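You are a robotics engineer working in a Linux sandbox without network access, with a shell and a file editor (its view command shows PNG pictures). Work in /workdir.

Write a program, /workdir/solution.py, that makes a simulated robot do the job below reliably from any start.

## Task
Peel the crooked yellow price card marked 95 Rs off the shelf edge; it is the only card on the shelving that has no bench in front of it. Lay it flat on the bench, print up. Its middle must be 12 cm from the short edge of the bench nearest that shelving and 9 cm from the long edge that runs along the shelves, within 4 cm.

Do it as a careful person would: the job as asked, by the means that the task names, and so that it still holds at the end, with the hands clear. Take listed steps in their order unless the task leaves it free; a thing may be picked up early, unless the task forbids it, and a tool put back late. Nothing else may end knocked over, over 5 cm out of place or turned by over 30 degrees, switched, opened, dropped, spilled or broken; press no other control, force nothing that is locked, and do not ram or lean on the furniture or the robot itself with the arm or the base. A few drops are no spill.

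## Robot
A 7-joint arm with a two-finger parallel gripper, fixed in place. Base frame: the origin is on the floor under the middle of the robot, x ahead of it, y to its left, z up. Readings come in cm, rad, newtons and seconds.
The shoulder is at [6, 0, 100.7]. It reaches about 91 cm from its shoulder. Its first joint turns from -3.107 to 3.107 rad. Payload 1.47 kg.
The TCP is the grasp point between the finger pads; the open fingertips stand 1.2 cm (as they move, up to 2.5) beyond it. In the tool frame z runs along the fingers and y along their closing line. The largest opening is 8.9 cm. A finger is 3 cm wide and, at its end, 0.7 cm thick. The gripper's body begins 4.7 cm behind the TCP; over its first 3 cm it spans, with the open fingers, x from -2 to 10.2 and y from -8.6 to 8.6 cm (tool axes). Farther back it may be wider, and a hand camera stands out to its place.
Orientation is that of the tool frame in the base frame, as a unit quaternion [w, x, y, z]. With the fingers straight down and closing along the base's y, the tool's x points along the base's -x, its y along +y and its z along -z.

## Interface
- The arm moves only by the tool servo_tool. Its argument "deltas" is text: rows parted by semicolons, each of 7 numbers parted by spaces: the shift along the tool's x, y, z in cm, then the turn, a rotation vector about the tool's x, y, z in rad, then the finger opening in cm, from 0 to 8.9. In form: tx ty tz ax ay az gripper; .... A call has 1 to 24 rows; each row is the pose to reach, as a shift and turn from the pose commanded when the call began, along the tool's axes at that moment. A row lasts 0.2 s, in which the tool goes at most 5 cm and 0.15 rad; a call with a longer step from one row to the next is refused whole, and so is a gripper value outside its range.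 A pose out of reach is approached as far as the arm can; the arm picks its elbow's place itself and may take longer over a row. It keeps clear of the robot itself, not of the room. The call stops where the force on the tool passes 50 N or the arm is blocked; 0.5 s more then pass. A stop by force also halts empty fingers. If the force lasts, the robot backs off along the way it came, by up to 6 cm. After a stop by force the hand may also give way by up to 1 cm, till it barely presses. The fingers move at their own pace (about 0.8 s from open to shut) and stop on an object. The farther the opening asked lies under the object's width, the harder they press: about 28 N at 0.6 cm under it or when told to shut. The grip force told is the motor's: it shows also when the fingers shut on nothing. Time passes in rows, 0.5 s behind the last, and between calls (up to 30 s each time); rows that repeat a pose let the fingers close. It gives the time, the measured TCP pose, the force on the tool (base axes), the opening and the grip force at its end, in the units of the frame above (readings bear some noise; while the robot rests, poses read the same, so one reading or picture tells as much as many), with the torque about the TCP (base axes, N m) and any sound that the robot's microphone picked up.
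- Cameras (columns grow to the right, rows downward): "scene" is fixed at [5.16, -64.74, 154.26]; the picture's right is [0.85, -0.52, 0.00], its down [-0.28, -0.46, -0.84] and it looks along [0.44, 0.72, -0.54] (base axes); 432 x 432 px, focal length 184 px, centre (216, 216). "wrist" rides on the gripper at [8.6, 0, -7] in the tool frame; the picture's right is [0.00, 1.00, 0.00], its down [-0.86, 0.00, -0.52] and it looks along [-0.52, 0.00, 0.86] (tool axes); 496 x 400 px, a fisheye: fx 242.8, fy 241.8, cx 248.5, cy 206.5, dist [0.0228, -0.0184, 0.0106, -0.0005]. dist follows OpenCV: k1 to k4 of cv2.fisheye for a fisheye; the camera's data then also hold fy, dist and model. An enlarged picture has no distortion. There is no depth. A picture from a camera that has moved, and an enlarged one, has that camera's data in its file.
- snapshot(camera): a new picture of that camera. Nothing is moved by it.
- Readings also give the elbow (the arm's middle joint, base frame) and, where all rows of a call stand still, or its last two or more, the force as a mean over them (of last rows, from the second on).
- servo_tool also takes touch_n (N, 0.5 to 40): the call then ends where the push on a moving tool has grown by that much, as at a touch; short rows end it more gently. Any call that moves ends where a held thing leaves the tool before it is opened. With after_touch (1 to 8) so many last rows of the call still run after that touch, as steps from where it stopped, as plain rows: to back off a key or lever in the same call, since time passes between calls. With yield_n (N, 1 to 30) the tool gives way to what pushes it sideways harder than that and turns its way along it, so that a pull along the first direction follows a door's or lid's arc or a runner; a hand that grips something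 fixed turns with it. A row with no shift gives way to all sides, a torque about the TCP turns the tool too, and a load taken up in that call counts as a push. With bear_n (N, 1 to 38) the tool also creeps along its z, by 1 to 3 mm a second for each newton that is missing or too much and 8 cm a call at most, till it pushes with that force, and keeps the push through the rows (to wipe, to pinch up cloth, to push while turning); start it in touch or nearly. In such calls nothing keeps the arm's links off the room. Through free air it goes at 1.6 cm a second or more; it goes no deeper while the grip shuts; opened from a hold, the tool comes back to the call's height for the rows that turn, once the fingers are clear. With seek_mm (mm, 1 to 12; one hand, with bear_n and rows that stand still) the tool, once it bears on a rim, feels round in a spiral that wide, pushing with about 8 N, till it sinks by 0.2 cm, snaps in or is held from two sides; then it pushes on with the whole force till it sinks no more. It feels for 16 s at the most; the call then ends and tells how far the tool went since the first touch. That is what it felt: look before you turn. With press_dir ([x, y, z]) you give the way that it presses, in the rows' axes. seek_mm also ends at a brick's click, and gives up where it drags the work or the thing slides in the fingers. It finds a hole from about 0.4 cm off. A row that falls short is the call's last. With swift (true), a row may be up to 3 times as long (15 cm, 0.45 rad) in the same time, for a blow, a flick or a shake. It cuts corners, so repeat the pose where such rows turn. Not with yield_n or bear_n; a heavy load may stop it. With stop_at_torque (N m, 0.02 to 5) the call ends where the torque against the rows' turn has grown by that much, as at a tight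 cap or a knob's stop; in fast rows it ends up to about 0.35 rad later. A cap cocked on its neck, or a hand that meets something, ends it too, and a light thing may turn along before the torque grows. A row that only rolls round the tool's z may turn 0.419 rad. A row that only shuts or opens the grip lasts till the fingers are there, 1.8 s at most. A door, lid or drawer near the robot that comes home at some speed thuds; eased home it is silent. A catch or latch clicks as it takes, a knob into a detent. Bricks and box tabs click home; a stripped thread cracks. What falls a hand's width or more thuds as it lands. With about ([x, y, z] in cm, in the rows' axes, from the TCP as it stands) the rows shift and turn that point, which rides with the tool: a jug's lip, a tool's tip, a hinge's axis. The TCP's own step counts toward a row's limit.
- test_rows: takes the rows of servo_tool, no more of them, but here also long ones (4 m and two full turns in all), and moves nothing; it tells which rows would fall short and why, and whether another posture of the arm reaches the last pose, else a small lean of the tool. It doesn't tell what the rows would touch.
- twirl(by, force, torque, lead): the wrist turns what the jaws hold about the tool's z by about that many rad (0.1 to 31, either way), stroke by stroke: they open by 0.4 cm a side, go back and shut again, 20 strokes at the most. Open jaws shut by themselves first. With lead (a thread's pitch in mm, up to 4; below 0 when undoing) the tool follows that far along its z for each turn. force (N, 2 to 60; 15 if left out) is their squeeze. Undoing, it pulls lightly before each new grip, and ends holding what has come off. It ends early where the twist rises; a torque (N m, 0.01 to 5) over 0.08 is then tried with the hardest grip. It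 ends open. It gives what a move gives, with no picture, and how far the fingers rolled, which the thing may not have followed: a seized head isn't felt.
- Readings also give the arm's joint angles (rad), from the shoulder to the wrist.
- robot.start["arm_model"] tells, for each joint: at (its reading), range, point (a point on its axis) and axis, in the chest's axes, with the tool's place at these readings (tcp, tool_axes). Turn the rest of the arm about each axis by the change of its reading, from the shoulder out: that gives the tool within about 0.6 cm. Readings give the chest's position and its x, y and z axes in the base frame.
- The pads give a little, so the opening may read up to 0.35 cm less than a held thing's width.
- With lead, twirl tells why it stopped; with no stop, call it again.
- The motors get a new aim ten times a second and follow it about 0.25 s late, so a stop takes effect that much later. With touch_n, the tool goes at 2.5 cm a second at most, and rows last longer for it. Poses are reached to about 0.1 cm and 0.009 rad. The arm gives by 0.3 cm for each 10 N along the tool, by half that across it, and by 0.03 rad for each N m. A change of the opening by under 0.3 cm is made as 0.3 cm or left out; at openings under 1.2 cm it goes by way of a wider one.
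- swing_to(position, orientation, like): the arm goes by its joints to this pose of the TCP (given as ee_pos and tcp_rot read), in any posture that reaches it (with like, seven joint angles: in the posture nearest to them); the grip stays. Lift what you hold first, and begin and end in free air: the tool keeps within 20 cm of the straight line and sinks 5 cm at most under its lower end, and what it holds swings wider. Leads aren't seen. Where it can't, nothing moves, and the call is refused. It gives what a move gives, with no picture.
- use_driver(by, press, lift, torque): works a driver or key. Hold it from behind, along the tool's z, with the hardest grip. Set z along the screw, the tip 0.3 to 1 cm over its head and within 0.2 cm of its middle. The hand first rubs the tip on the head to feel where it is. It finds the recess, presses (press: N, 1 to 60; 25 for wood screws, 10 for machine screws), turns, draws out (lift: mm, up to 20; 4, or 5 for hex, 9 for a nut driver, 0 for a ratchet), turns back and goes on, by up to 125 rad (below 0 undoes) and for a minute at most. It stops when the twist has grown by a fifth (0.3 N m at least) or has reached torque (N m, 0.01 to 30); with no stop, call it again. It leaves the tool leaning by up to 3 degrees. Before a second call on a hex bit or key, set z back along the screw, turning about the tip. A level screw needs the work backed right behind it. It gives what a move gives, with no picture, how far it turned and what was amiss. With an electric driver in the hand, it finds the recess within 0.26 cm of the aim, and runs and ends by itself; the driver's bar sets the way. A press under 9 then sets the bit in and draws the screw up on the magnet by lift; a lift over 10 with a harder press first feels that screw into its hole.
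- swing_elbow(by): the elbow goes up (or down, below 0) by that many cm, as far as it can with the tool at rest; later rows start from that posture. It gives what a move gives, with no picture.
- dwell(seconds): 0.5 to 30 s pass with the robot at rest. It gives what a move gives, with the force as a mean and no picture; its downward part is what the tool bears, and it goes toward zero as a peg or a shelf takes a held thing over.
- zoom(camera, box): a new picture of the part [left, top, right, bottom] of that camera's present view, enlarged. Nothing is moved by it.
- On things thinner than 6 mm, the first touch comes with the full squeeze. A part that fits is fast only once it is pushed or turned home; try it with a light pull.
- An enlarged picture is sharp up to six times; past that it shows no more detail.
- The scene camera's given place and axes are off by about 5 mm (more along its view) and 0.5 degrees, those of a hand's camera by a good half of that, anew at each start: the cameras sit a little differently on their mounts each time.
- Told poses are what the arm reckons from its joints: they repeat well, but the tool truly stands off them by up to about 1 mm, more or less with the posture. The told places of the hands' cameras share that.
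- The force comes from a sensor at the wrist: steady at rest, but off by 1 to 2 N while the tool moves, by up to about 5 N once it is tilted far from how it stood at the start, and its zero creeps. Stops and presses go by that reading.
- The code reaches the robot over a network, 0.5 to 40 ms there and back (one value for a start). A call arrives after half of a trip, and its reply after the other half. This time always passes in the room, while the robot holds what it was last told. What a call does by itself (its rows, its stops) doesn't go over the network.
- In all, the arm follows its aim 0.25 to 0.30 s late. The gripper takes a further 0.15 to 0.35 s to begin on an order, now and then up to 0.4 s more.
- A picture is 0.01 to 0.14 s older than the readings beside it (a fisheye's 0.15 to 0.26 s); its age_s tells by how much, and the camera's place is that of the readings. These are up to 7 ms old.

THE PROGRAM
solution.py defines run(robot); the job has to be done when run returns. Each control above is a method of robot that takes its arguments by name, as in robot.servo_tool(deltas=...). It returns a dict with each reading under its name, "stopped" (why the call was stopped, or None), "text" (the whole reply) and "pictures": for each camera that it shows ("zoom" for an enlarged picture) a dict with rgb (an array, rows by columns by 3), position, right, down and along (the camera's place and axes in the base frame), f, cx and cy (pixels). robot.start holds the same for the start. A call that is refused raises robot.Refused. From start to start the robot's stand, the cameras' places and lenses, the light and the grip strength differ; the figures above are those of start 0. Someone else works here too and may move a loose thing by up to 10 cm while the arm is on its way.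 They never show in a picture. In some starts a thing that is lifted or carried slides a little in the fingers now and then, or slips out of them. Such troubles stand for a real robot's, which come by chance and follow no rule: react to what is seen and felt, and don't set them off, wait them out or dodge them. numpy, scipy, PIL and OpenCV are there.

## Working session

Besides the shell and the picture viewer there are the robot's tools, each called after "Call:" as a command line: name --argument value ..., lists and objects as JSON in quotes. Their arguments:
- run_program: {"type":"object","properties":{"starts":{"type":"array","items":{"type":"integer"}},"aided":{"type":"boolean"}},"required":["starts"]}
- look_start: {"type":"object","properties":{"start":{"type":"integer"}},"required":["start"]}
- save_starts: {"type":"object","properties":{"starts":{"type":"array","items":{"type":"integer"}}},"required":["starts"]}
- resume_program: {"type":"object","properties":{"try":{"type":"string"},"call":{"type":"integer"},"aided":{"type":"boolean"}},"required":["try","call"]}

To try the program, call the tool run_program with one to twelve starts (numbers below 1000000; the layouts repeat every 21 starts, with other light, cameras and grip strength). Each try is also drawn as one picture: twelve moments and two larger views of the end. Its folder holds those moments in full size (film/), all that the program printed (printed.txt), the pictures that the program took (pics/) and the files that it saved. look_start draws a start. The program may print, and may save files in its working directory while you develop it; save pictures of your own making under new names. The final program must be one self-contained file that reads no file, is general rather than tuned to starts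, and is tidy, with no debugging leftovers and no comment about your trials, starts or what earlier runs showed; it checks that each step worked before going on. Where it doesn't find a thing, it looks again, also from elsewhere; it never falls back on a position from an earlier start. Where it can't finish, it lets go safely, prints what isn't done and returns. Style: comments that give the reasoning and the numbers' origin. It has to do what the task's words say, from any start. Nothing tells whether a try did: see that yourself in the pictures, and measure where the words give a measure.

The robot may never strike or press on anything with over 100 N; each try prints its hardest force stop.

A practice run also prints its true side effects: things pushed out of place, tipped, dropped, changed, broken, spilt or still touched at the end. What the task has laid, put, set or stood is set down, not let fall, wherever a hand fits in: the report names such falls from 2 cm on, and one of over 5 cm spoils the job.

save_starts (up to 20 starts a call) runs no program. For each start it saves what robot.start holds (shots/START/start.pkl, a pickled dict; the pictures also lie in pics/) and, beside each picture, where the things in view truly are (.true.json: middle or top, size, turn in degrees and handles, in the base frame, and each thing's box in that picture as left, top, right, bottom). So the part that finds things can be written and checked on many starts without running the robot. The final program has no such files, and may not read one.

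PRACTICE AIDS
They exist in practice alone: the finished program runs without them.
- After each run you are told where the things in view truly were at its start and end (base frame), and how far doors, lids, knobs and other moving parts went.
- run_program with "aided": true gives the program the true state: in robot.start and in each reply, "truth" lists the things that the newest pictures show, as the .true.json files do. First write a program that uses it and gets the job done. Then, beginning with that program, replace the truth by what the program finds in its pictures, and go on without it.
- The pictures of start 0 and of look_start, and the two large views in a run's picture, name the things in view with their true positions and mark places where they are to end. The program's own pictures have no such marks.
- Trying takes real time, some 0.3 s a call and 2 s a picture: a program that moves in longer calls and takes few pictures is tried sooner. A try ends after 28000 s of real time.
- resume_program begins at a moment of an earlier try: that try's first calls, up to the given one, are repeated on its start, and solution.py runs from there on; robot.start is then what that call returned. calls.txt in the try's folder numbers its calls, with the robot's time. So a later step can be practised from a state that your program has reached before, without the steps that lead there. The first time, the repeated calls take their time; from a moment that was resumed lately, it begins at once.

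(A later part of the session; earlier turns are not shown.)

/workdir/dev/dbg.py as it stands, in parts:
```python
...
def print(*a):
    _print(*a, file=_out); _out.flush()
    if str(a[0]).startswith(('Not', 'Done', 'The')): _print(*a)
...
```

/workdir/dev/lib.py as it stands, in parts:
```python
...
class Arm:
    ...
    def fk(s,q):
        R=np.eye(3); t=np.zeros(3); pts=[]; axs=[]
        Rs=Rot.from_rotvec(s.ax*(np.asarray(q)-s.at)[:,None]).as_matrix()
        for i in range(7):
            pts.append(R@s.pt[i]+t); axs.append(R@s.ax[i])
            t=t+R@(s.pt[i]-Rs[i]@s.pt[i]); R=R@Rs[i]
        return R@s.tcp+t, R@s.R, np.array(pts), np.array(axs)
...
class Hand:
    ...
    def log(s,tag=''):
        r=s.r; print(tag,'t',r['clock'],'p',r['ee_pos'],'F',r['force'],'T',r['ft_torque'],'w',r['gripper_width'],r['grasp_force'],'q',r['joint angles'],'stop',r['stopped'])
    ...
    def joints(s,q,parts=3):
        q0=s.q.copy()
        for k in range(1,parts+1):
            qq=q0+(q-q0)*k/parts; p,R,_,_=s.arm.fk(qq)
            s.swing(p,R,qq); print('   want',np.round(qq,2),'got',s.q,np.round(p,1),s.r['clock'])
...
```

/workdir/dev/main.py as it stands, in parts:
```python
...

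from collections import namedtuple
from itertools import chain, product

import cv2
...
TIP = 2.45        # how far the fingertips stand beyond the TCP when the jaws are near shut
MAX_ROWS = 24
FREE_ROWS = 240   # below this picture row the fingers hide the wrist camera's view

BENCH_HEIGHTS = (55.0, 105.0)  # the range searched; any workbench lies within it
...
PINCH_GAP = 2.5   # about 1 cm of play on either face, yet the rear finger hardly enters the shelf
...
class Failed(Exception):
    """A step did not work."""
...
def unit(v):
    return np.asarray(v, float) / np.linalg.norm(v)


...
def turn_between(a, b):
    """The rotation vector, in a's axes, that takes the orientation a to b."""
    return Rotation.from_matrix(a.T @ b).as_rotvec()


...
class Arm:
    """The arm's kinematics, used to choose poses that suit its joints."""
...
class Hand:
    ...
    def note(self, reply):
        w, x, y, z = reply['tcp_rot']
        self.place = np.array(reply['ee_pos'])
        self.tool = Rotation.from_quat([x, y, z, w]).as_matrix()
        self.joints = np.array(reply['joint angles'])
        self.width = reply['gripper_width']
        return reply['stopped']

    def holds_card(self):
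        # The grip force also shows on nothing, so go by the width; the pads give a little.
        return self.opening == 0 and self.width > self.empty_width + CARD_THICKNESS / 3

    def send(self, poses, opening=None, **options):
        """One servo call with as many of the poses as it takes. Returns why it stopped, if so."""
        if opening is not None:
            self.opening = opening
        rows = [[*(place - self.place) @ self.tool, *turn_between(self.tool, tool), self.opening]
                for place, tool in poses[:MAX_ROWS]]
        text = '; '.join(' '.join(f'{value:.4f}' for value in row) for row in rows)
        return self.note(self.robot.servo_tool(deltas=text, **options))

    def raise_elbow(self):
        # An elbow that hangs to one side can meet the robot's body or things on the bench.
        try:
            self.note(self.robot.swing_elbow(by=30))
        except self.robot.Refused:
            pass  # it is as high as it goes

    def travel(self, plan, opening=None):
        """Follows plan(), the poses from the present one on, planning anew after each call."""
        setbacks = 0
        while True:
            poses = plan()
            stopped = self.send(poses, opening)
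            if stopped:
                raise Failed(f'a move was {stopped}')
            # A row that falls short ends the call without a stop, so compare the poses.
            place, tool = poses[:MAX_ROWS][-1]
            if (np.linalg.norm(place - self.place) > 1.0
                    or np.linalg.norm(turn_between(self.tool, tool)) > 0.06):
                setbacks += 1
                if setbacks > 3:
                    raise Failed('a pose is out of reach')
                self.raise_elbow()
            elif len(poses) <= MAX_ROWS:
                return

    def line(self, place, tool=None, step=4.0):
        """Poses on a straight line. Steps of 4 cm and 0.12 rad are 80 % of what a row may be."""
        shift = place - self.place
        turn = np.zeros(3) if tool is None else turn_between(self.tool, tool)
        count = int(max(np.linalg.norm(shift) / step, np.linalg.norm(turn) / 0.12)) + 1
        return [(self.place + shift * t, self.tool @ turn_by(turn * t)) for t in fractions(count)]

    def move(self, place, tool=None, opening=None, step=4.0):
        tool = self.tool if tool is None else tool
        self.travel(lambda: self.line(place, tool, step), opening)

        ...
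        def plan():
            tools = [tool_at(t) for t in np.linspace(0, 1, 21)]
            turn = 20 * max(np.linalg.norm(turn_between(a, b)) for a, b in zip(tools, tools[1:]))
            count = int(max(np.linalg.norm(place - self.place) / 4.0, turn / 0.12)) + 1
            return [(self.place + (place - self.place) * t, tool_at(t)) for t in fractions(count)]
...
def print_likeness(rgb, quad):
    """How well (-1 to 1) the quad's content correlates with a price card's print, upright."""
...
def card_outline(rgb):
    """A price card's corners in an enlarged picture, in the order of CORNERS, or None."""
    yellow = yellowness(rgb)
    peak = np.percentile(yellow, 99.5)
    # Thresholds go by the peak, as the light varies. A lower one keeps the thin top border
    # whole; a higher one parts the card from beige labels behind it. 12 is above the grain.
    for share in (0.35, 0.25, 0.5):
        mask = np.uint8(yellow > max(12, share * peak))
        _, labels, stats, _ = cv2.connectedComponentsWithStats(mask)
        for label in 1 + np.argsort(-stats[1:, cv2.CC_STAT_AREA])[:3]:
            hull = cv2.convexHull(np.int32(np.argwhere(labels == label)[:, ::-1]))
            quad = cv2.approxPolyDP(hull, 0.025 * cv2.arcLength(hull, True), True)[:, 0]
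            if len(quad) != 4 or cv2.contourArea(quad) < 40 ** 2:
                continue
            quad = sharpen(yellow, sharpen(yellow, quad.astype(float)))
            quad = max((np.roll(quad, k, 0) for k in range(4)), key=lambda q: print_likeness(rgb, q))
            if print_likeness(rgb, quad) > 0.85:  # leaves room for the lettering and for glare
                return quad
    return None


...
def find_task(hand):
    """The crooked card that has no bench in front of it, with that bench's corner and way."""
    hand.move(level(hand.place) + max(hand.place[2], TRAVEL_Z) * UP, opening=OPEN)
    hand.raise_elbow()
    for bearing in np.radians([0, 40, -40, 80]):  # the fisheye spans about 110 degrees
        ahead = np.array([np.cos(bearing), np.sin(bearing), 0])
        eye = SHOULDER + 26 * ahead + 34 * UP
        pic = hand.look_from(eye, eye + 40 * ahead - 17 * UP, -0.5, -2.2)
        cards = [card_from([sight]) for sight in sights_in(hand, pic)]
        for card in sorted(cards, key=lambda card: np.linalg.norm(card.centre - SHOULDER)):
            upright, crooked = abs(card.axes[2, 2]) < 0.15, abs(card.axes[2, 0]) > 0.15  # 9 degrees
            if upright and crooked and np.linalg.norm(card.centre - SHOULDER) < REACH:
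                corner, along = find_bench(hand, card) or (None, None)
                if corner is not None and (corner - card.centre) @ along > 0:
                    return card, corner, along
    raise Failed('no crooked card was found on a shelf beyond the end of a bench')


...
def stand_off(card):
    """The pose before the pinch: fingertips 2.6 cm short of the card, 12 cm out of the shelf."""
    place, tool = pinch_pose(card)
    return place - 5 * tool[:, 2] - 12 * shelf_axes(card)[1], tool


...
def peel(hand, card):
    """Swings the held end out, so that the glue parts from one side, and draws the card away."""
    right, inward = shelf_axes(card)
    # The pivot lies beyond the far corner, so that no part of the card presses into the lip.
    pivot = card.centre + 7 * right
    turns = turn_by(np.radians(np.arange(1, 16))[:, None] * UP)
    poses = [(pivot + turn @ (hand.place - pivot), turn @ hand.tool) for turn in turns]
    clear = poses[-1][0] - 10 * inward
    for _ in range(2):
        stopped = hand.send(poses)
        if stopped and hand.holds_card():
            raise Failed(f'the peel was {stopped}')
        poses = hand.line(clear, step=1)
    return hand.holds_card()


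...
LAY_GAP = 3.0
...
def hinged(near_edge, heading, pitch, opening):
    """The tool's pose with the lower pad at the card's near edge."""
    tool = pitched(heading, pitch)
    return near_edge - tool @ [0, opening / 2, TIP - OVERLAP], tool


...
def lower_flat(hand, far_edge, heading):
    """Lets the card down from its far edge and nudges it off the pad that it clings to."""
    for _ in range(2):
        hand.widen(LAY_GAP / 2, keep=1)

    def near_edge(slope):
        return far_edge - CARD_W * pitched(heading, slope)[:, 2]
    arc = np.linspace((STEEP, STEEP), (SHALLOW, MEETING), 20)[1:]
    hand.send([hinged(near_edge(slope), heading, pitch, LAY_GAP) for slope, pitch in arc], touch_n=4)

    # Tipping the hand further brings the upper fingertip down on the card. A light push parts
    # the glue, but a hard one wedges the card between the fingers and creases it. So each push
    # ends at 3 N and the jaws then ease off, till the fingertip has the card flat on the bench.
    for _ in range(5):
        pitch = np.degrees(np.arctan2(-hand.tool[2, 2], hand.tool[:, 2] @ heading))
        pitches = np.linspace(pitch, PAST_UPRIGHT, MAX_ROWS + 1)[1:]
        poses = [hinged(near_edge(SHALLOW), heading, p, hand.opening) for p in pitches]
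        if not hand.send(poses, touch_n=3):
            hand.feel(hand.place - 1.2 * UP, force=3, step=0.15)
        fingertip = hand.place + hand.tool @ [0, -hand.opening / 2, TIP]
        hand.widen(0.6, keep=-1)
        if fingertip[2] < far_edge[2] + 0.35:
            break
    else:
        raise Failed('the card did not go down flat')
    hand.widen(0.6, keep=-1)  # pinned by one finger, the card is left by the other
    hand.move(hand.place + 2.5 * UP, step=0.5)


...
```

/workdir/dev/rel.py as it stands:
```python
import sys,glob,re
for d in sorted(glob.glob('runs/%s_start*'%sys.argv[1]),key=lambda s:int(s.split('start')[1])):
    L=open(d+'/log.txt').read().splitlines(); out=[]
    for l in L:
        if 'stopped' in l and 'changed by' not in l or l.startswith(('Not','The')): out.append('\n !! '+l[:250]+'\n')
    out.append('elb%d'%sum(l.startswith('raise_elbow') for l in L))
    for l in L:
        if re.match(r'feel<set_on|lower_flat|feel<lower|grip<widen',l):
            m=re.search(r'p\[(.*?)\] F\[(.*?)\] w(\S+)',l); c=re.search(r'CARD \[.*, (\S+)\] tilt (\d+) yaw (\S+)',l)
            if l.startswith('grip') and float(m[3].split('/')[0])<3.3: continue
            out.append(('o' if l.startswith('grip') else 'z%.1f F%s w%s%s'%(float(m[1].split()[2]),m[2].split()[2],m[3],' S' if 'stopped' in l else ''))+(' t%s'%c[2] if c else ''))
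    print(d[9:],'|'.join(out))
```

Call:
run_program --starts '[13,15,16,21,22,24,25,19]' --aided true

```text
start 13: the program ran to its end; ended at 105 s after 60 calls; force stops 0; side effects: none; picture: runs/021_start13/film.png
truly, at the start (base frame, cm): price card middle [64.1, 34.8, 125.3], turned -45.0 degrees; pricing bench top top [104.7, -43.8, 80.0], turned -45.0 degrees; spray bottle trigger middle [45.8, -8.7, 102.5], turned to -0.0 degrees (shut 0.0, open 20.0); spray bottle middle [49.1, -10.2, 93.5], turned -25.0 degrees; sponge middle [60.1, -20.5, 81.6]
truly, at the end (base frame, cm): price card middle [75.4, 8.4, 80.0], turned 8.0 degrees; spray bottle middle [49.1, -10.2, 93.5], turned -25.0 degrees; hand wash pouch middle [97.8, 14.0, 103.1], turned -43.0 degrees; blank price card middle [92.1, -13.9, 84.4], turned -45.0 degrees; price card middle [88.6, -17.5, 84.4], turned -45.0 degrees; spray bottle trigger middle [45.8, -8.7, 102.5], turned to -0.0 degrees (shut 0.0, open 20.0); sponge middle [60.1, -20.5, 81.6]; price card middle [100.4, -1.4, 86.8], turned -45.0 degrees; card block middle [88.4, -17.6, 81.3], turned -45.0 degrees; price card middle [95.8, 3.2, 125.5], turned -45.0 degrees; stock card middle [75.7, -34.6, 80.0], turned -45.0 degrees
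truly, parts that move: spray bottle trigger turns from 0 (shut) to 20 (open) degrees: -0 at the start, -0 to -0 on the way, -0 at the end
Done: the card lies flat and print up, 0.3 cm from its place.

start 15: the program ran to its end; ended at 103 s after 60 calls; force stops 0; side effects: none; picture: runs/021_start15/film.png
truly, at the start (base frame, cm): price card middle [57.0, 27.8, 125.3], turned -45.0 degrees; pricing bench top top [97.6, -50.9, 80.0], turned -45.0 degrees; spray bottle trigger middle [38.8, -15.8, 102.5], turned to -0.0 degrees (shut 0.0, open 20.0); spray bottle middle [42.1, -17.3, 93.5], turned -25.0 degrees; sponge middle [53.0, -27.6, 81.6]; stock card middle [68.6, -41.7, 80.0], turned -45.0 degrees; price card middle [78.0, -28.1, 84.4], turned -45.0 degrees; price card middle [81.5, -24.5, 84.4], turned -45.0 degrees; card block middle [81.3, -24.7, 81.3], turned -45.0 degrees
truly, at the end (base frame, cm): price card middle [67.5, 0.8, 80.0], turned 2.0 degrees; spray bottle middle [42.1, -17.3, 93.5], turned -25.0 degrees; hand wash pouch middle [90.7, 6.9, 103.1], turned -43.0 degrees; spray bottle trigger middle [38.8, -15.8, 102.5], turned to -0.0 degrees (shut 0.0, open 20.0); sponge middle [53.0, -27.6, 81.6]; blank price card middle [85.0, -21.0, 84.4], turned -45.0 degrees; price card middle [81.5, -24.5, 84.4], turned -45.0 degrees; price card middle [93.3, -8.5, 86.8], turned -45.0 degrees; card block middle [81.3, -24.7, 81.3], turned -45.0 degrees; price card middle [88.7, -3.9, 125.5], turned -45.0 degrees; stock card middle [68.6, -41.7, 80.0], turned -45.0 degrees
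truly, parts that move: spray bottle trigger turns from 0 (shut) to 20 (open) degrees: -0 at the start, -0 to -0 on the way, -0 at the end
Done: the card lies flat and print up, 0.9 cm from its place.

start 16: the program ran to its end; ended at 123 s after 65 calls; force stops 0; side effects: none; picture: runs/021_start16/film.png
truly, at the start (base frame, cm): price card middle [64.1, 34.8, 125.3], turned -45.0 degrees; pricing bench top top [104.7, -43.8, 80.0], turned -45.0 degrees; spray bottle trigger middle [45.8, -8.7, 102.5], turned to -0.0 degrees (shut 0.0, open 20.0); spray bottle middle [49.1, -10.2, 93.5], turned -25.0 degrees; sponge middle [60.1, -20.5, 81.6]; stock card middle [75.7, -34.6, 80.0], turned -45.0 degrees
truly, at the end (base frame, cm): price card middle [74.6, 8.1, 80.0], turned 7.0 degrees; pricing bench top top [104.7, -43.8, 80.0], turned -45.0 degrees; hand wash pouch middle [97.8, 14.0, 103.1], turned -43.0 degrees; blank price card middle [92.1, -13.9, 84.4], turned -45.0 degrees; price card middle [100.4, -1.4, 86.8], turned -45.0 degrees; spray bottle middle [49.2, -10.1, 93.5], turned -28.0 degrees; card block middle [88.4, -17.6, 81.3], turned -45.0 degrees; sponge middle [60.1, -20.5, 81.6]; stock card middle [75.7, -34.6, 80.0], turned -45.0 degrees; price card middle [95.8, 3.2, 125.5], turned -45.0 degrees
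truly, parts that move: spray bottle trigger turns from 0 (shut) to 20 (open) degrees: -0 at the start, -0 to -0 on the way, -0 at the end
Not done: laying the card in its place (the card did not go down flat).

start 21: the program ran to its end; ended at 104 s after 62 calls; force stops 0; side effects: none; picture: runs/021_start21/film.png
truly, at the start (base frame, cm): price card middle [57.0, 27.8, 125.3], turned -45.0 degrees; pricing bench top top [97.6, -50.9, 80.0], turned -45.0 degrees; spray bottle trigger middle [38.8, -15.8, 102.5], turned to -0.0 degrees (shut 0.0, open 20.0); spray bottle middle [42.1, -17.3, 93.5], turned -25.0 degrees; sponge middle [53.0, -27.6, 81.6]; stock card middle [68.6, -41.7, 80.0], turned -45.0 degrees; price card middle [78.0, -28.1, 84.4], turned -45.0 degrees; price card middle [81.5, -24.5, 84.4], turned -45.0 degrees; card block middle [81.3, -24.7, 81.3], turned -45.0 degrees; blank price card middle [85.0, -21.0, 84.4], turned -45.0 degrees
truly, at the end (base frame, cm): price card middle [67.7, 1.8, 80.0], turned 2.0 degrees; spray bottle middle [42.1, -17.3, 93.5], turned -25.0 degrees; hand wash pouch middle [90.7, 6.9, 103.1], turned -43.0 degrees; spray bottle trigger middle [38.8, -15.8, 102.5], turned to -0.0 degrees (shut 0.0, open 20.0); blank price card middle [85.0, -21.0, 84.4], turned -45.0 degrees; price card middle [81.5, -24.5, 84.4], turned -45.0 degrees; sponge middle [53.0, -27.6, 81.6]; price card middle [93.3, -8.5, 86.8], turned -45.0 degrees; card block middle [81.3, -24.7, 81.3], turned -45.0 degrees; stock card middle [68.6, -41.7, 80.0], turned -45.0 degrees; toilet cleaner bottle middle [56.7, 43.6, 100.0], turned -35.0 degrees
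truly, parts that move: spray bottle trigger turns from 0 (shut) to 20 (open) degrees: -0 at the start, -0 to -0 on the way, -0 at the end
Done: the card lies flat and print up, 0.2 cm from its place.

start 22: the program ran to its end; ended at 97 s after 60 calls; force stops 0; side effects: none; picture: runs/021_start22/film.png
truly, at the start (base frame, cm): price card middle [64.1, 34.8, 125.3], turned -45.0 degrees; pricing bench top top [104.7, -43.8, 80.0], turned -45.0 degrees; spray bottle trigger middle [45.8, -8.7, 102.5], turned to -0.0 degrees (shut 0.0, open 20.0); spray bottle middle [49.1, -10.2, 93.5], turned -25.0 degrees; sponge middle [60.1, -20.5, 81.6]
truly, at the end (base frame, cm): price card middle [74.3, 8.4, 80.0], turned 10.0 degrees; spray bottle middle [49.1, -10.2, 93.5], turned -25.0 degrees; hand wash pouch middle [97.8, 14.0, 103.1], turned -43.0 degrees; blank price card middle [92.1, -13.9, 84.4], turned -45.0 degrees; sponge middle [60.1, -20.5, 81.6]; price card middle [88.6, -17.5, 84.4], turned -45.0 degrees; price card middle [100.4, -1.4, 86.8], turned -45.0 degrees; card block middle [88.4, -17.6, 81.3], turned -45.0 degrees; price card middle [95.8, 3.2, 125.5], turned -45.0 degrees; stock card middle [75.7, -34.6, 80.0], turned -45.0 degrees
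truly, parts that move: spray bottle trigger turns from 0 (shut) to 20 (open) degrees: -0 at the start, -0 to -0 on the way, -0 at the end
Done: the card lies flat and print up, 0.2 cm from its place.

start 24: the program ran to its end; ended at 99 s after 60 calls; force stops 0; side effects: none; picture: runs/021_start24/film.png
truly, at the start (base frame, cm): price card middle [57.0, 27.8, 125.3], turned -45.0 degrees; pricing bench top top [97.6, -50.9, 80.0], turned -45.0 degrees; spray bottle trigger middle [38.8, -15.8, 102.5], turned to -0.0 degrees (shut 0.0, open 20.0); spray bottle middle [42.1, -17.3, 93.5], turned -25.0 degrees; sponge middle [53.0, -27.6, 81.6]
truly, at the end (base frame, cm): price card middle [66.6, 1.0, 80.0], turned 1.0 degrees; pricing bench top top [97.6, -50.9, 80.0], turned -45.0 degrees; spray bottle middle [42.1, -17.3, 93.5], turned -25.0 degrees; hand wash pouch middle [90.7, 6.9, 103.1], turned -43.0 degrees; sponge middle [53.0, -27.6, 81.6]; blank price card middle [85.0, -21.0, 84.4], turned -45.0 degrees; price card middle [81.5, -24.5, 84.4], turned -45.0 degrees; price card middle [93.3, -8.5, 86.8], turned -45.0 degrees; card block middle [81.3, -24.7, 81.3], turned -45.0 degrees; price card middle [88.7, -3.9, 125.5], turned -45.0 degrees; stock card middle [68.6, -41.7, 80.0], turned -45.0 degrees
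truly, parts that move: spray bottle trigger turns from 0 (shut) to 20 (open) degrees: -0 at the start, -0 to -0 on the way, -0 at the end
Done: the card lies flat and print up, 0.2 cm from its place.

start 25: the program ran to its end; ended at 98 s after 61 calls; force stops 0; side effects: none; picture: runs/021_start25/film.png
truly, at the start (base frame, cm): price card middle [64.1, 34.8, 125.3], turned -45.0 degrees; pricing bench top top [104.7, -43.8, 80.0], turned -45.0 degrees; nozzle cap middle [62.6, 51.5, 110.8], turned -35.0 degrees; toilet cleaner bottle middle [63.8, 50.7, 100.0], turned -35.0 degrees; spray bottle trigger middle [45.8, -8.7, 102.5], turned to -0.0 degrees (shut 0.0, open 20.0); bath cleaner bottle middle [40.8, 71.0, 100.0], turned -48.0 degrees; toilet cleaner bottle middle [66.3, 44.8, 138.8], turned -39.0 degrees
truly, at the end (base frame, cm): price card middle [75.3, 9.3, 80.0], turned 9.0 degrees; hand wash pouch middle [97.8, 14.0, 103.1], turned -43.0 degrees; spray bottle middle [49.1, -10.2, 93.5], turned -25.0 degrees; blank price card middle [92.1, -13.9, 84.4], turned -45.0 degrees; price card middle [100.4, -1.4, 86.8], turned -45.0 degrees; spray bottle trigger middle [45.8, -8.7, 102.5], turned to -0.0 degrees (shut 0.0, open 20.0); sponge middle [60.1, -20.5, 81.6]; card block middle [88.4, -17.6, 81.3], turned -45.0 degrees; price card middle [95.8, 3.2, 125.5], turned -45.0 degrees; stock card middle [75.7, -34.6, 80.0], turned -45.0 degrees
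truly, parts that move: spray bottle trigger turns from 0 (shut) to 20 (open) degrees: -0 at the start, -0 to -0 on the way, -0 at the end
Done: the card lies flat and print up, 0.7 cm from its place.

start 19: the program ran to its end; ended at 106 s after 62 calls; force stops 0; side effects: none; picture: runs/021_start19/film.png
truly, at the start (base frame, cm): price card middle [60.5, 31.3, 125.3], turned -45.0 degrees; pricing bench top top [101.1, -47.3, 80.0], turned -45.0 degrees; spray bottle trigger middle [42.3, -12.2, 102.5], turned to -0.0 degrees (shut 0.0, open 20.0); spray bottle middle [45.6, -13.8, 93.5], turned -25.0 degrees; sponge middle [56.6, -24.0, 81.6]
truly, at the end (base frame, cm): price card middle [70.5, 4.5, 80.0], turned 5.0 degrees; spray bottle middle [45.6, -13.8, 93.5], turned -25.0 degrees; hand wash pouch middle [94.3, 10.4, 103.1], turned -43.0 degrees; spray bottle trigger middle [42.3, -12.2, 102.5], turned to -0.0 degrees (shut 0.0, open 20.0); sponge middle [56.6, -24.0, 81.6]; blank price card middle [88.6, -17.5, 84.4], turned -45.0 degrees; price card middle [85.0, -21.0, 84.4], turned -45.0 degrees; price card middle [96.8, -5.0, 86.8], turned -45.0 degrees; card block middle [84.9, -21.2, 81.3], turned -45.0 degrees; price card middle [92.2, -0.4, 125.5], turned -45.0 degrees; stock card middle [72.1, -38.2, 80.0], turned -45.0 degrees
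truly, parts that move: spray bottle trigger turns from 0 (shut) to 20 (open) degrees: -0 at the start, -0 to -0 on the way, -0 at the end
Done: the card lies flat and print up, 0.3 cm from its place.
```

```bash
cd /workdir; python3 dev/rel.py 021
```

```text
start13 elb1|z88.3 F0.1 w0.09/23 t55|z83.7 F0.2 w3.01/0 t17|z83.0 F-0.2 w3.01/0 t0|z82.7 F1.1 w3.01/0 S t0|o t0|o t0
start15 elb1|z88.3 F0.3 w0.07/17 t55|z83.6 F0.2 w3.00/0 t18|z83.0 F-0.2 w3.00/0 t0|z82.7 F1. w2.97/0 S t0|o t0|o t0
start16 
 !! feel<lower_flat        t101.3 p[72.26  5.65 83.76] F[0.  0.3 0.2] w3.60/0 q[-0.35  1.06  0.86  1.05 -0.74  1.39  1.86] stopped in row 7: the arm was blocked (forearm on something  CARD [74.6, 8.1, 80.0] tilt 0 yaw 7.0 tool [-2.21 -2.84  3.56]
|
 !! lower_flat<lay_down    t107.8 p[72.52  5.61 84.27] F[-0.1  0.1  0.1] w4.20/0 q[-0.34  1.06  0.85  1.02 -0.73  1.4   1.84] stopped in row 24: the arm was blocked (forearm on something CARD [74.6, 8.1, 80.0] tilt 0 yaw 7.0 tool [-2.24 -2.64  4.1 ]
|
 !! lower_flat<lay_down    t113.2 p[72.98  5.59 84.48] F[-0.2  0.   0.1] w4.80/0 q[-0.33  1.06  0.84  1.   -0.72  1.39  1.84] stopped in row 16: the arm was blocked (forearm on something CARD [74.6, 8.1, 80.0] tilt 0 yaw 7.0 tool [-2.33 -2.13  4.37]
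|
 !! lower_flat<lay_down    t118.7 p[73.26  5.64 84.41] F[-0.2 -0.1  0. ] w5.40/0 q[-0.31  1.06  0.82  1.   -0.72  1.38  1.83] stopped in row 16: the arm was blocked (forearm on something CARD [74.6, 8.1, 80.0] tilt 0 yaw 7.0 tool [-2.33 -1.81  4.31]
|
 !! Not done: laying the card in its place (the card did not go down flat).
|elb1|z88.3 F0.1 w0.08/23 t55|z83.6 F0.3 w3.00/0 t17|z83.8 F1.3 w3.16/3 S t17|o t0|z83.7 F0.1 w3.60/0 t0|z83.8 F0.2 w3.60/0 S t0|o t0|z84.3 F0.1 w4.20/0 S t0|o t0|z84.5 F0.1 w4.80/0 S t0|o t0|z84.4 F0. w5.40/0 S t0|o t0
start19 elb1|z88.2 F-0.7 w0.08/23 t55|z83.7 F-0.2 w2.99/0 t16|z83.6 F0.7 w3.12/2 S t15|o t0|z82.9 F-0.3 w3.59/0 t0|z82.8 F0.7 w3.59/0 S t0|o t0|o t0
start21 elb1|z88.2 F-0.5 w0.07/23 t55|z83.7 F-0.3 w3.00/0 t19|z83.7 F0.9 w3.12/3 S t18|o t0|z83.0 F-0.1 w3.60/0 t0|z82.7 F1. w3.55/0 S t0|o t0|o t0
start22 elb1|z88.2 F0.6 w0.08/23 t55|z83.6 F0.6 w3.00/0 t18|z83.7 F1.7 w3.15/4 S t18|o t0|z82.9 F0.4 w3.61/0 t0|z82.7 F1.3 w3.61/0 S t0|o t0|o t0
start24 elb1|z88.3 F-0.6 w0.08/24 t55|z83.8 F-0.4 w3.01/0 t18|z83.7 F1.5 w3.17/3 S t17|o t0|z83.0 F-0.1 w3.65/0 t0|z82.8 F0.8 w3.65/0 S t0|o t0|o t0
start25 elb1|z88.3 F0. w0.07/23 t55|z83.6 F0.4 w3.01/0 t17|z83.7 F2.3 w3.15/3 S t17|o t0|z82.9 F0. w3.64/0 t0|z82.7 F1.3 w3.60/0 S t0|o t0|o t0
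```

```bash
cd /workdir; sed -E 's/ +/ /g; s/F\[[^]]*\]//; s/CARD .*//' runs/021_start16/log.txt | grep -v CARDFIT | cut -c1-130 | head -33; echo; for d in runs/021* runs/018* runs/017*; do echo ${d#runs/} $(grep -E '^(glide<lay_down|glide<set_on_edge)' $d/log.txt | tail -1 | grep -oE 'q\[[^]]*\]') $(grep -E '^(feel<lay_down|feel<set_on)' $d/log.txt | head -1 | grep -oE 'q\[[^]]*\]'); done; ls runs/021_start16/film
```

```text
run<run t0.0 p[ 42.96 -31.78 103.23]  w8.88/0 q[-0.65 0.03 -0.06 1.82 0. 1.29 2.43] 
move<find_task t1.6 p[ 42.94 -31.83 119.99]  w8.88/0 q[-0.64 0.15 -0.08 1.17 0.01 1.81 2.42] 
raise_elbow<find_task t2.5 p[ 42.92 -31.82 120.01]  w8.88/0 q[-0.64 0.15 -0.08 1.17 0.01 1.81 2.42] 
glide<look_from t7.9 p[ 42.92 -17.51 127.16]  w8.88/0 q[-0.39 -0.36 -0.06 1.63 0.03 1.5 -0.13] 
glide<look_from t13.2 p[ 42.84 -3.3 134.2 ]  w8.88/0 q[ 0.36 -0.69 -0.26 1.82 -0.16 1.26 -2.43] 
glide<look_from t14.4 p[ 42.85 -1.42 135.12]  w8.88/0 q[ 0.45 -0.73 -0.27 1.84 -0.19 1.22 -2.71] 
glide<look_from t18.9 p[ 44.06 13.15 119.91]  w8.88/0 q[ 0.28 -0.56 -0.04 2.06 0.2 1.19 -1.57] 
glide<look_from t21.5 p[ 54.39 8.52 117.99]  w8.88/0 q[ 0.22 -0.19 -0.2 1.78 0.38 1.26 -1.42] 
glide<look_from t24.4 p[ 53.02 -4.66 117.07]  w8.88/0 q[ 0.07 -0.26 -0.43 1.93 0.7 1.27 -1.28] 
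CORNER (array([72.7 , 23.02, 80. ]), np.float32(8.830115))
glide<feel_height t30.0 p[ 63.88 4.72 108.06]  w0.00/20 q[ 0.24 0.4 -0.23 1.2 0.08 1.55 -2.31] 
move<feel_height t32.6 p[71.85 5.43 86.52]  w0.00/20 q[ 0.18 0.77 -0.15 1.23 0.12 1.15 -2.33] 
feel<feel_height t36.2 p[71.84 5.4 82.51]  w0.00/20 q[ 0.2 0.81 -0.18 1.28 0.15 1.06 -2.35] stopped in row 16: the force on the to
move<feel_height t38.0 p[71.77 5.38 86.4 ]  w0.00/20 q[ 0.2 0.77 -0.18 1.24 0.14 1.14 -2.34] 
glide<feel_height t39.8 p[ 63.79 4.77 107.88]  w0.00/20 q[ 0.21 0.4 -0.17 1.21 0.07 1.55 -2.3 ] 
glide<look_from t43.4 p[ 48.02 27.74 133.46]  w8.84/0 q[ 0.63 -0.42 0.02 1.86 -0.32 0.76 -2.85] 
glide<look_from t46.1 p[ 48.4 32.42 129.08]  w8.84/0 q[ 0.25 -0.41 0.44 2.04 -0.88 0.55 -1.81] 
move<measure_card t50.0 p[ 49.59 31.65 118.9 ]  w2.44/0 q[ 0.37 0.63 0.92 1.81 -2.26 2.45 -1.23] 
move<pinch t52.8 p[ 58.47 40.35 118.96]  w2.44/0 q[ 0.64 0.96 0.72 1.17 -2.54 2.21 -1.47] 
feel<pinch t55.3 p[ 61.63 37.26 121.26]  w2.44/0 q[ 0.55 0.89 0.71 1.22 -2.51 2.13 -1.45] 
grip<pinch t57.1 p[ 61.64 37.25 121.28]  w0.08/23 q[ 0.55 0.89 0.71 1.22 -2.51 2.13 -1.45] 
peel<take_off t60.8 p[ 59.95 35.13 121.27]  w0.08/23 q[ 0.29 0.62 0.85 1.69 -2.44 2.01 -1.21] 
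peel<take_off t63.6 p[ 52.91 27.96 121.25]  w0.08/23 q[ 0.06 0.28 1. 2.09 -2.17 2. -1.02] 
glide<set_on_edge t69.0 p[ 60.96 13.3 117.03]  w0.08/23 q[-0.16 0.55 1.18 1.23 -1.32 1.99 0.08] 
glide<set_on_edge t74.3 p[ 66.77 2.69 114.03]  w0.08/24 q[-1.04 0.55 1.52 1.48 -0.75 1.27 1.4 ] 
glide<set_on_edge t77.1 p[ 67.88 0.53 113.38]  w0.08/23 q[-1.34 0.5 1.62 1.73 -0.68 0.87 1.87] 
move<set_on_edge t78.9 p[73.75 6.03 98.25]  w0.08/23 q[-0.84 0.65 1.12 1.74 -0.98 0.61 2.15] 
move<set_on_edge t80.2 p[73.68 6. 91.9 ]  w0.08/24 q[-0.77 0.71 0.99 1.78 -1.12 0.5 2.26] 
feel<set_on_edge t84.4 p[73.63 6.03 88.29]  w0.08/23 q[-0.72 0.74 0.9 1.79 -1.2 0.43 2.33] 
grip<widen t85.3 p[74.25 6.06 88.74]  w1.48/0 q[-0.71 0.76 0.91 1.76 -1.19 0.45 2.31] 
grip<widen t86.3 p[74.84 6.13 89.23]  w3.00/0 q[-0.7 0.77 0.91 1.74 -1.17 0.47 2.29] 
lower_flat<lay_down t90.7 p[71.42 5.87 83.6 ]  w3.00/0 q[-0.69 0.84 0.94 1.72 -1.02 0.68 2.15] 
lower_flat<lay_down t92.7 p[71.41 5.69 83.77]  w3.16/3 q[-0.65 0.87 0.95 1.62 -0.93 0.83 2.07] stopped in row 7: the force on the 

021_start13 q[ 0.45 0.06 -0.48 1.75 0.16 0.74 1.35] q[ 0.37 0.53 -0.27 1.86 0.54 0.19 1.13]
021_start15 q[-0.04 -0.22 -0.1 2.04 0.1 0.72 1.36] q[-0.03 0.28 0.02 2.24 0.15 0.02 1.41]
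021_start16 q[-1.34 0.5 1.62 1.73 -0.68 0.87 1.87] q[-0.72 0.74 0.9 1.79 -1.2 0.43 2.33]
021_start19 q[ 0.34 -0.11 -0.39 1.93 0.05 0.7 1.4 ] q[ 0.27 0.39 -0.19 2.06 0.52 0.1 1.11]
021_start21 q[-0.08 -0.19 -0.04 2.02 0.12 0.71 1.35] q[-0.04 0.3 0.05 2.21 0.12 0.03 1.43]
021_start22 q[ 0.02 0.03 -0.02 1.79 0.1 0.72 1.38] q[0.06 0.49 0.04 1.9 0.04 0.14 1.49]
021_start24 q[-0.07 -0.22 -0.07 2.04 0.13 0.72 1.33] q[-0.05 0.27 0.04 2.25 0.12 0.01 1.44]
021_start25 q[-0.93 0.12 0.99 1.74 -0.05 0.73 1.49] q[-0.4 0.6 0.52 1.8 -0.77 0.26 2.09]
018_start13
018_start14 q[ 0.25 -0.08 -0.31 1.91 0.09 0.7 1.38] q[ 0.22 0.4 -0.14 2.05 0.43 0.1 1.18]
018_start15 q[-0.07 -0.21 -0.07 2.05 0.12 0.71 1.34] q[-0.04 0.27 0.04 2.25 0.12 0.01 1.43]
018_start16 q[-1.23 0.14 1.29 1.77 -0.1 0.72 1.52] q[-0.51 0.6 0.62 1.83 -0.89 0.28 2.17]
018_start17 q[ 0.26 -0.12 -0.32 1.94 0.06 0.7 1.4 ] q[ 0.21 0.37 -0.13 2.09 0.42 0.08 1.19]
018_start18 q[-1.44 0.4 1.63 1.78 -0.53 0.8 1.79] q[-0.67 0.67 0.8 1.84 -1.11 0.35 2.3 ]
018_start19 q[ 0.3 -0.11 -0.36 1.93 0.06 0.7 1.39] q[ 0.26 0.38 -0.17 2.08 0.47 0.09 1.16]
018_start21 q[ 0.05 -0.21 -0.17 2.04 0.08 0.71 1.37] q[ 0.03 0.29 -0.01 2.22 0.23 0.02 1.34]
018_start22 q[ 0.63 0.02 -0.65 1.81 0.14 0.71 1.36] q[ 0.48 0.52 -0.37 1.89 0.72 0.2 0.99]
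018_start23 q[ 0.26 -0.1 -0.31 1.93 0.08 0.7 1.38] q[ 0.22 0.39 -0.14 2.06 0.42 0.09 1.2 ]
018_start24 q[ 0.31 -0.24 -0.42 2.05 -0.02 0.7 1.44] q[ 0.17 0.28 -0.13 2.23 0.49 0.03 1.13]
018_start25 q[-1.03 0.15 1.11 1.73 -0.12 0.73 1.54] q[-0.43 0.62 0.56 1.79 -0.84 0.27 2.13]
017_start1 q[ 0.53 0.05 -0.55 1.77 0.16 0.72 1.34] q[ 0.41 0.52 -0.3 1.87 0.62 0.19 1.06]
017_start10 q[ 0.72 0.04 -0.75 1.79 0.16 0.72 1.35] q[ 0.49 0.53 -0.4 1.86 0.74 0.22 0.98]
017_start11 q[-0.1 -0.12 0.02 1.95 0.13 0.7 1.34] q[-0.05 0.36 0.09 2.11 -0.04 0.06 1.56]
017_start12 q[ 0.04 -0.2 -0.18 2.03 0.08 0.71 1.36] q[0. 0.28 0.01 2.23 0.25 0.02 1.32]
017_start2 q[-0.02 -0.1 -0.05 1.94 0.13 0.71 1.34] q[0.03 0.37 0.02 2.1 0.1 0.07 1.45]
017_start3 q[-0.01 -0.22 -0.12 2.06 0.1 0.7 1.35] q[0. 0.28 0.01 2.24 0.18 0.01 1.38]
017_start4 q[-0.58 0.05 0.58 1.78 0.07 0.73 1.41] q[-0.23 0.51 0.32 1.89 -0.48 0.17 1.9 ]
017_start5 q[ 0.67 -0.15 -0.71 1.94 -0.04 0.7 1.46] q[ 0.41 0.4 -0.33 2.06 0.72 0.13 0.96]
017_start6 q[ 0.07 -0.22 -0.2 2.04 0.08 0.71 1.37] q[ 0.05 0.27 -0.03 2.24 0.24 0.02 1.33]
017_start7 q[-0.66 -0.01 0.65 1.82 0.12 0.71 1.37] q[-0.29 0.5 0.36 1.93 -0.56 0.16 1.96]
017_start8 q[-0.01 -0.09 -0.07 1.93 0.13 0.7 1.35] q[0.04 0.38 0.01 2.09 0.11 0.06 1.44]
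017_start9 q[ 0.07 -0.22 -0.2 2.05 0.07 0.71 1.37] q[ 0.02 0.27 -0. 2.25 0.28 0.01 1.29]
00_0s.png
01_13s.png
02_24s.png
03_30s.png
04_43s.png
05_55s.png
06_69s.png
07_80s.png
08_91s.png
09_100s.png
10_115s.png
11_123s.png
```

View /workdir/runs/021_start16/film.png

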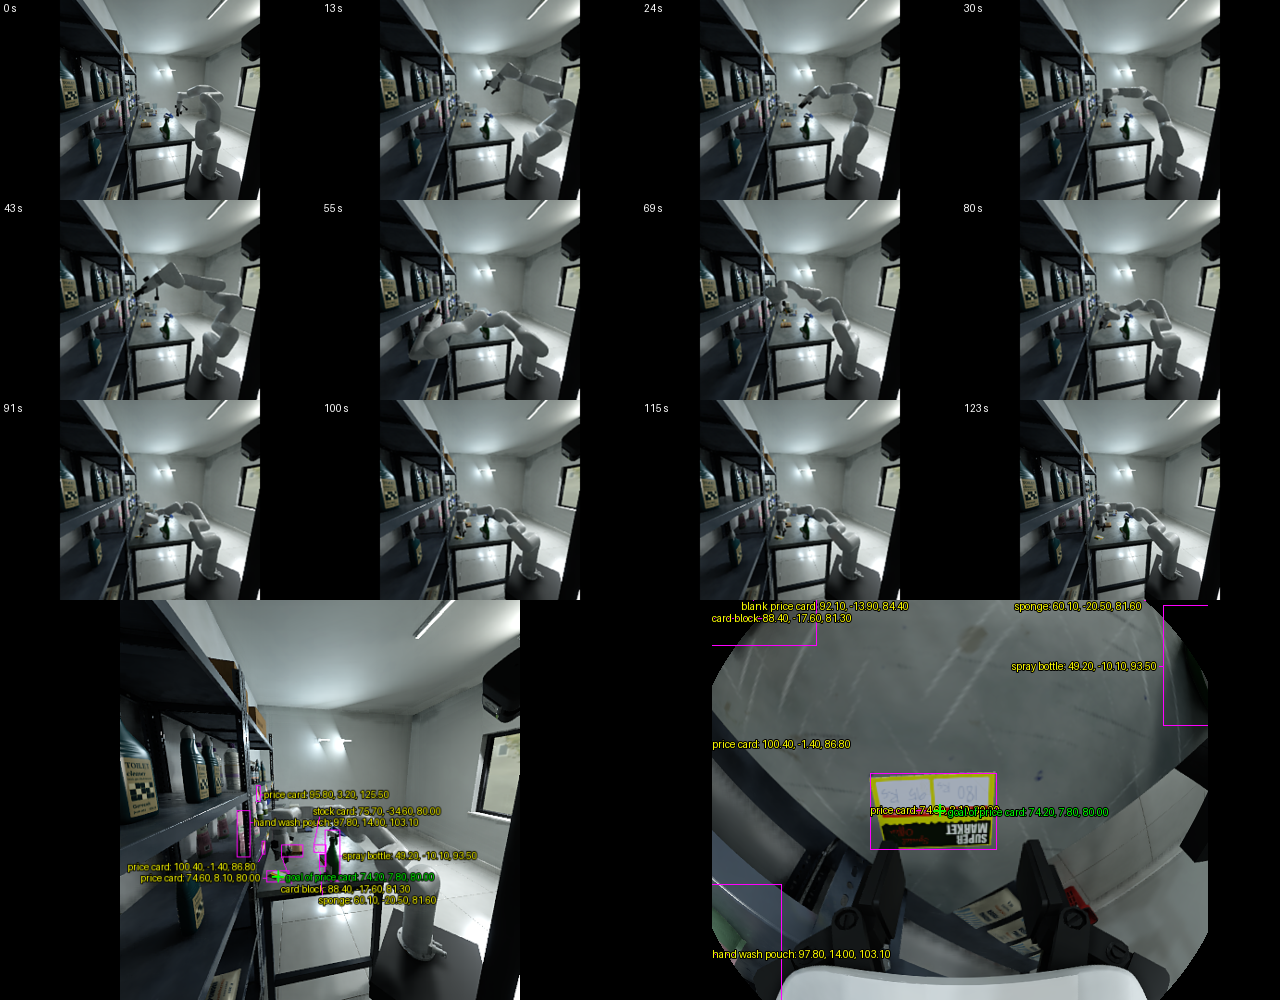

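```bash
cd /workdir; python3 - <<'E'
s=open('dev/main.py').read()
old=s[s.index("    def send(self"):s.index("    def line(self")]
new='''    def send(self, poses, opening=None, **options):
        """One servo call with as many of the poses as it takes. Returns why it stopped, if so."""
        if opening is not None:
            self.opening = opening
        rows = [[*(place - self.place) @ self.tool, *turn_between(self.tool, tool), self.opening]
                for place, tool in poses[:MAX_ROWS]]
        text = '; '.join(' '.join(f'{value:.4f}' for value in row) for row in rows)
        stopped = self.note(self.robot.servo_tool(deltas=text, **options))
        if stopped and 'blocked' in stopped:  # not a touch of the tool, so never push on
            raise Failed(stopped)
        return stopped

    def keep_elbow_up(self):
        """The servo lets the elbow drift sideways, towards the robot's body or things on the
        bench. The product of sines is the tilt of the elbow's axis, zero when it is on top."""
        if abs(np.sin(self.joints[1]) * np.sin(self.joints[2])) > 0.12:
            with suppress(self.robot.Refused):
                self.note(self.robot.swing_elbow(by=30))

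    def travel(self, plan, opening=None):
        """Follows plan(), the poses from the present one on, planning anew after each call."""
        setbacks = 0
        while setbacks < 4:
            poses = plan()
            stopped = self.send(poses[:TRAVEL_ROWS], opening)
            if stopped:
                raise Failed(stopped)
            self.keep_elbow_up()
            # A row that falls short ends the call without a stop, so compare the poses.
            place, tool = poses[:TRAVEL_ROWS][-1]
            if (np.linalg.norm(place - self.place) > 1.0
                    or np.linalg.norm(turn_between(self.tool, tool)) > 0.06):
                setbacks += 1
            elif len(poses) <= TRAVEL_ROWS:
                return
        raise Failed('a pose is out of reach')

'''
s=s.replace(old,new).replace("from collections import namedtuple\n","from collections import namedtuple\nfrom contextlib import suppress\n")
s=s.replace("MAX_ROWS = 24\n","MAX_ROWS = 24\nTRAVEL_ROWS = 12  # half a call's worth, so that the elbow can't drift far unchecked\n")
s=s.replace("    hand.raise_elbow()\n","")
s=s.replace("""    clear = poses[-1][0] - 10 * inward
    for _ in range(2):
        stopped = hand.send(poses)
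        if stopped and hand.holds_card():
            raise Failed(f'the peel was {stopped}')
        poses = hand.line(clear, step=1)
    return hand.holds_card()
""","""    stopped = hand.send(poses) or hand.send(hand.line(hand.place - 10 * inward, step=1))
    if hand.holds_card():
        if stopped:
            raise Failed(stopped)
        return True
    hand.move(hand.place - 5 * hand.tool[:, 2], opening=PINCH_GAP, step=1)
    hand.move(*stand_off(card))
    return False
""")
s=s.replace("""            quad = max((np.roll(quad, k, 0) for k in range(4)), key=lambda q: print_likeness(rgb, q))
            if print_likeness(rgb, quad) > 0.85:  # leaves room for the lettering and for glare
                return quad
""","""            for first in range(4):
                turned = np.roll(quad, first, 0)
                if print_likeness(rgb, turned) > 0.85:  # leaves room for lettering and glare
                    return turned
""")
s=s.replace("""    hand.send([hinged(near_edge(slope), heading, pitch, LAY_GAP) for slope, pitch in arc], touch_n=4)
""","""    poses = [hinged(near_edge(slope), heading, pitch, LAY_GAP) for slope, pitch in arc]
    hand.send(poses, touch_n=4)
""")
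open('dev/main.py','w').write(s)
E
sed -i 's/raise_elbow/keep_elbow/' dev/rel.py
cat > dev/clear.py <<'E'
import sys,glob,re,pickle; sys.path.insert(0,'dev')
from lib import *
arm=Arm(pickle.load(open('shots/0/start.pkl','rb')))
u=unit([1,-1,0]); n=unit([1,1,0])
for d in sorted(glob.glob('runs/%s_start*'%sys.argv[1]),key=lambda s:int(s.split('start')[1])):
    L=open(d+'/log.txt').read().splitlines()
    c=[np.array(re.search(r'\[(.*?)\]',l)[1].split(),float) for l in L if l.startswith('CARDFIT') and not l.startswith('CARDFIT 1')]
    if not c: continue
    c=c[0]; bot=c+[-14.9,-45.1,0]; Q=[(l.split()[0],np.array(re.search(r'q\[(.*?)\]',l)[1].split(),float)) for l in L if ' q[' in l]
    best={'arm-shelf':(99,''),'arm-bottle':(99,''),'cam-shelf':(99,''),'hand-bottle':(99,''),'box-shelf':(99,'')}
    for (a,q0),(b,q1) in zip(Q[1:],Q[2:]):
        for t in np.linspace(0,1,5):
            p,R,P,_=arm.fk(q0+(q1-q0)*t)
            pts=np.vstack([np.linspace(P[3],P[5],12),np.linspace(P[5],P[6],4),np.linspace(P[6],p-R[:,2]*14,4)])
            cam=p+np.array([[11,0,-7],[11,0,-14]])@R.T; box=p+np.array([[-7,3,-15],[-7,-3,-15],[0,6,-7],[0,-6,-7]])@R.T
            def db(x): return np.hypot(np.linalg.norm(x[:,:2]-bot[:2],axis=1),np.maximum(0,x[:,2]-104)).min()
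            for k,v in (('arm-shelf',((c-pts)@n).min()),('arm-bottle',db(pts)),('cam-shelf',((c-cam)@n).min()),('box-shelf',((c-box)@n).min()),('hand-bottle',db(np.vstack([cam,box,p+R[:,2]*2])))):
                if v<best[k][0]: best[k]=(v,b[:14])
    print(d[9:],' '.join('%s %.1f %s;'%(k,*v) for k,v in best.items()))
E
python3 dev/clear.py 021; cat dev/main.py dev/dbg.py > solution.py
```

```text
start13 arm-shelf -0.2 feel<pinch; arm-bottle 9.8 feel<feel_heig; cam-shelf -0.3 feel<pinch; hand-bottle 14.1 glide<look_fro; box-shelf -6.2 feel<pinch;
start15 arm-shelf -0.1 feel<pinch; arm-bottle 17.0 lower_flat<lay; cam-shelf -0.1 feel<pinch; hand-bottle 14.2 glide<look_fro; box-shelf -6.1 feel<pinch;
start16 arm-shelf -0.0 feel<pinch; arm-bottle 8.1 lower_flat<lay; cam-shelf -0.2 feel<pinch; hand-bottle 14.8 glide<look_fro; box-shelf -6.1 feel<pinch;
start19 arm-shelf -0.3 feel<pinch; arm-bottle 10.7 feel<feel_heig; cam-shelf -0.3 feel<pinch; hand-bottle 13.5 glide<feel_hei; box-shelf -6.1 feel<pinch;
start21 arm-shelf -0.1 feel<pinch; arm-bottle 17.6 grip<widen; cam-shelf -0.1 feel<pinch; hand-bottle 14.6 glide<look_fro; box-shelf -6.1 feel<pinch;
start22 arm-shelf -0.1 feel<pinch; arm-bottle 14.5 grip<widen; cam-shelf -0.1 feel<pinch; hand-bottle 13.9 glide<look_fro; box-shelf -6.1 feel<pinch;
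start24 arm-shelf -0.3 feel<pinch; arm-bottle 17.2 feel<set_on_ed; cam-shelf -0.4 feel<pinch; hand-bottle 14.3 glide<look_fro; box-shelf -6.2 feel<pinch;
start25 arm-shelf -0.1 feel<pinch; arm-bottle 10.9 feel<set_on_ed; cam-shelf -0.1 feel<pinch; hand-bottle 14.2 glide<look_fro; box-shelf -6.1 feel<pinch;
```

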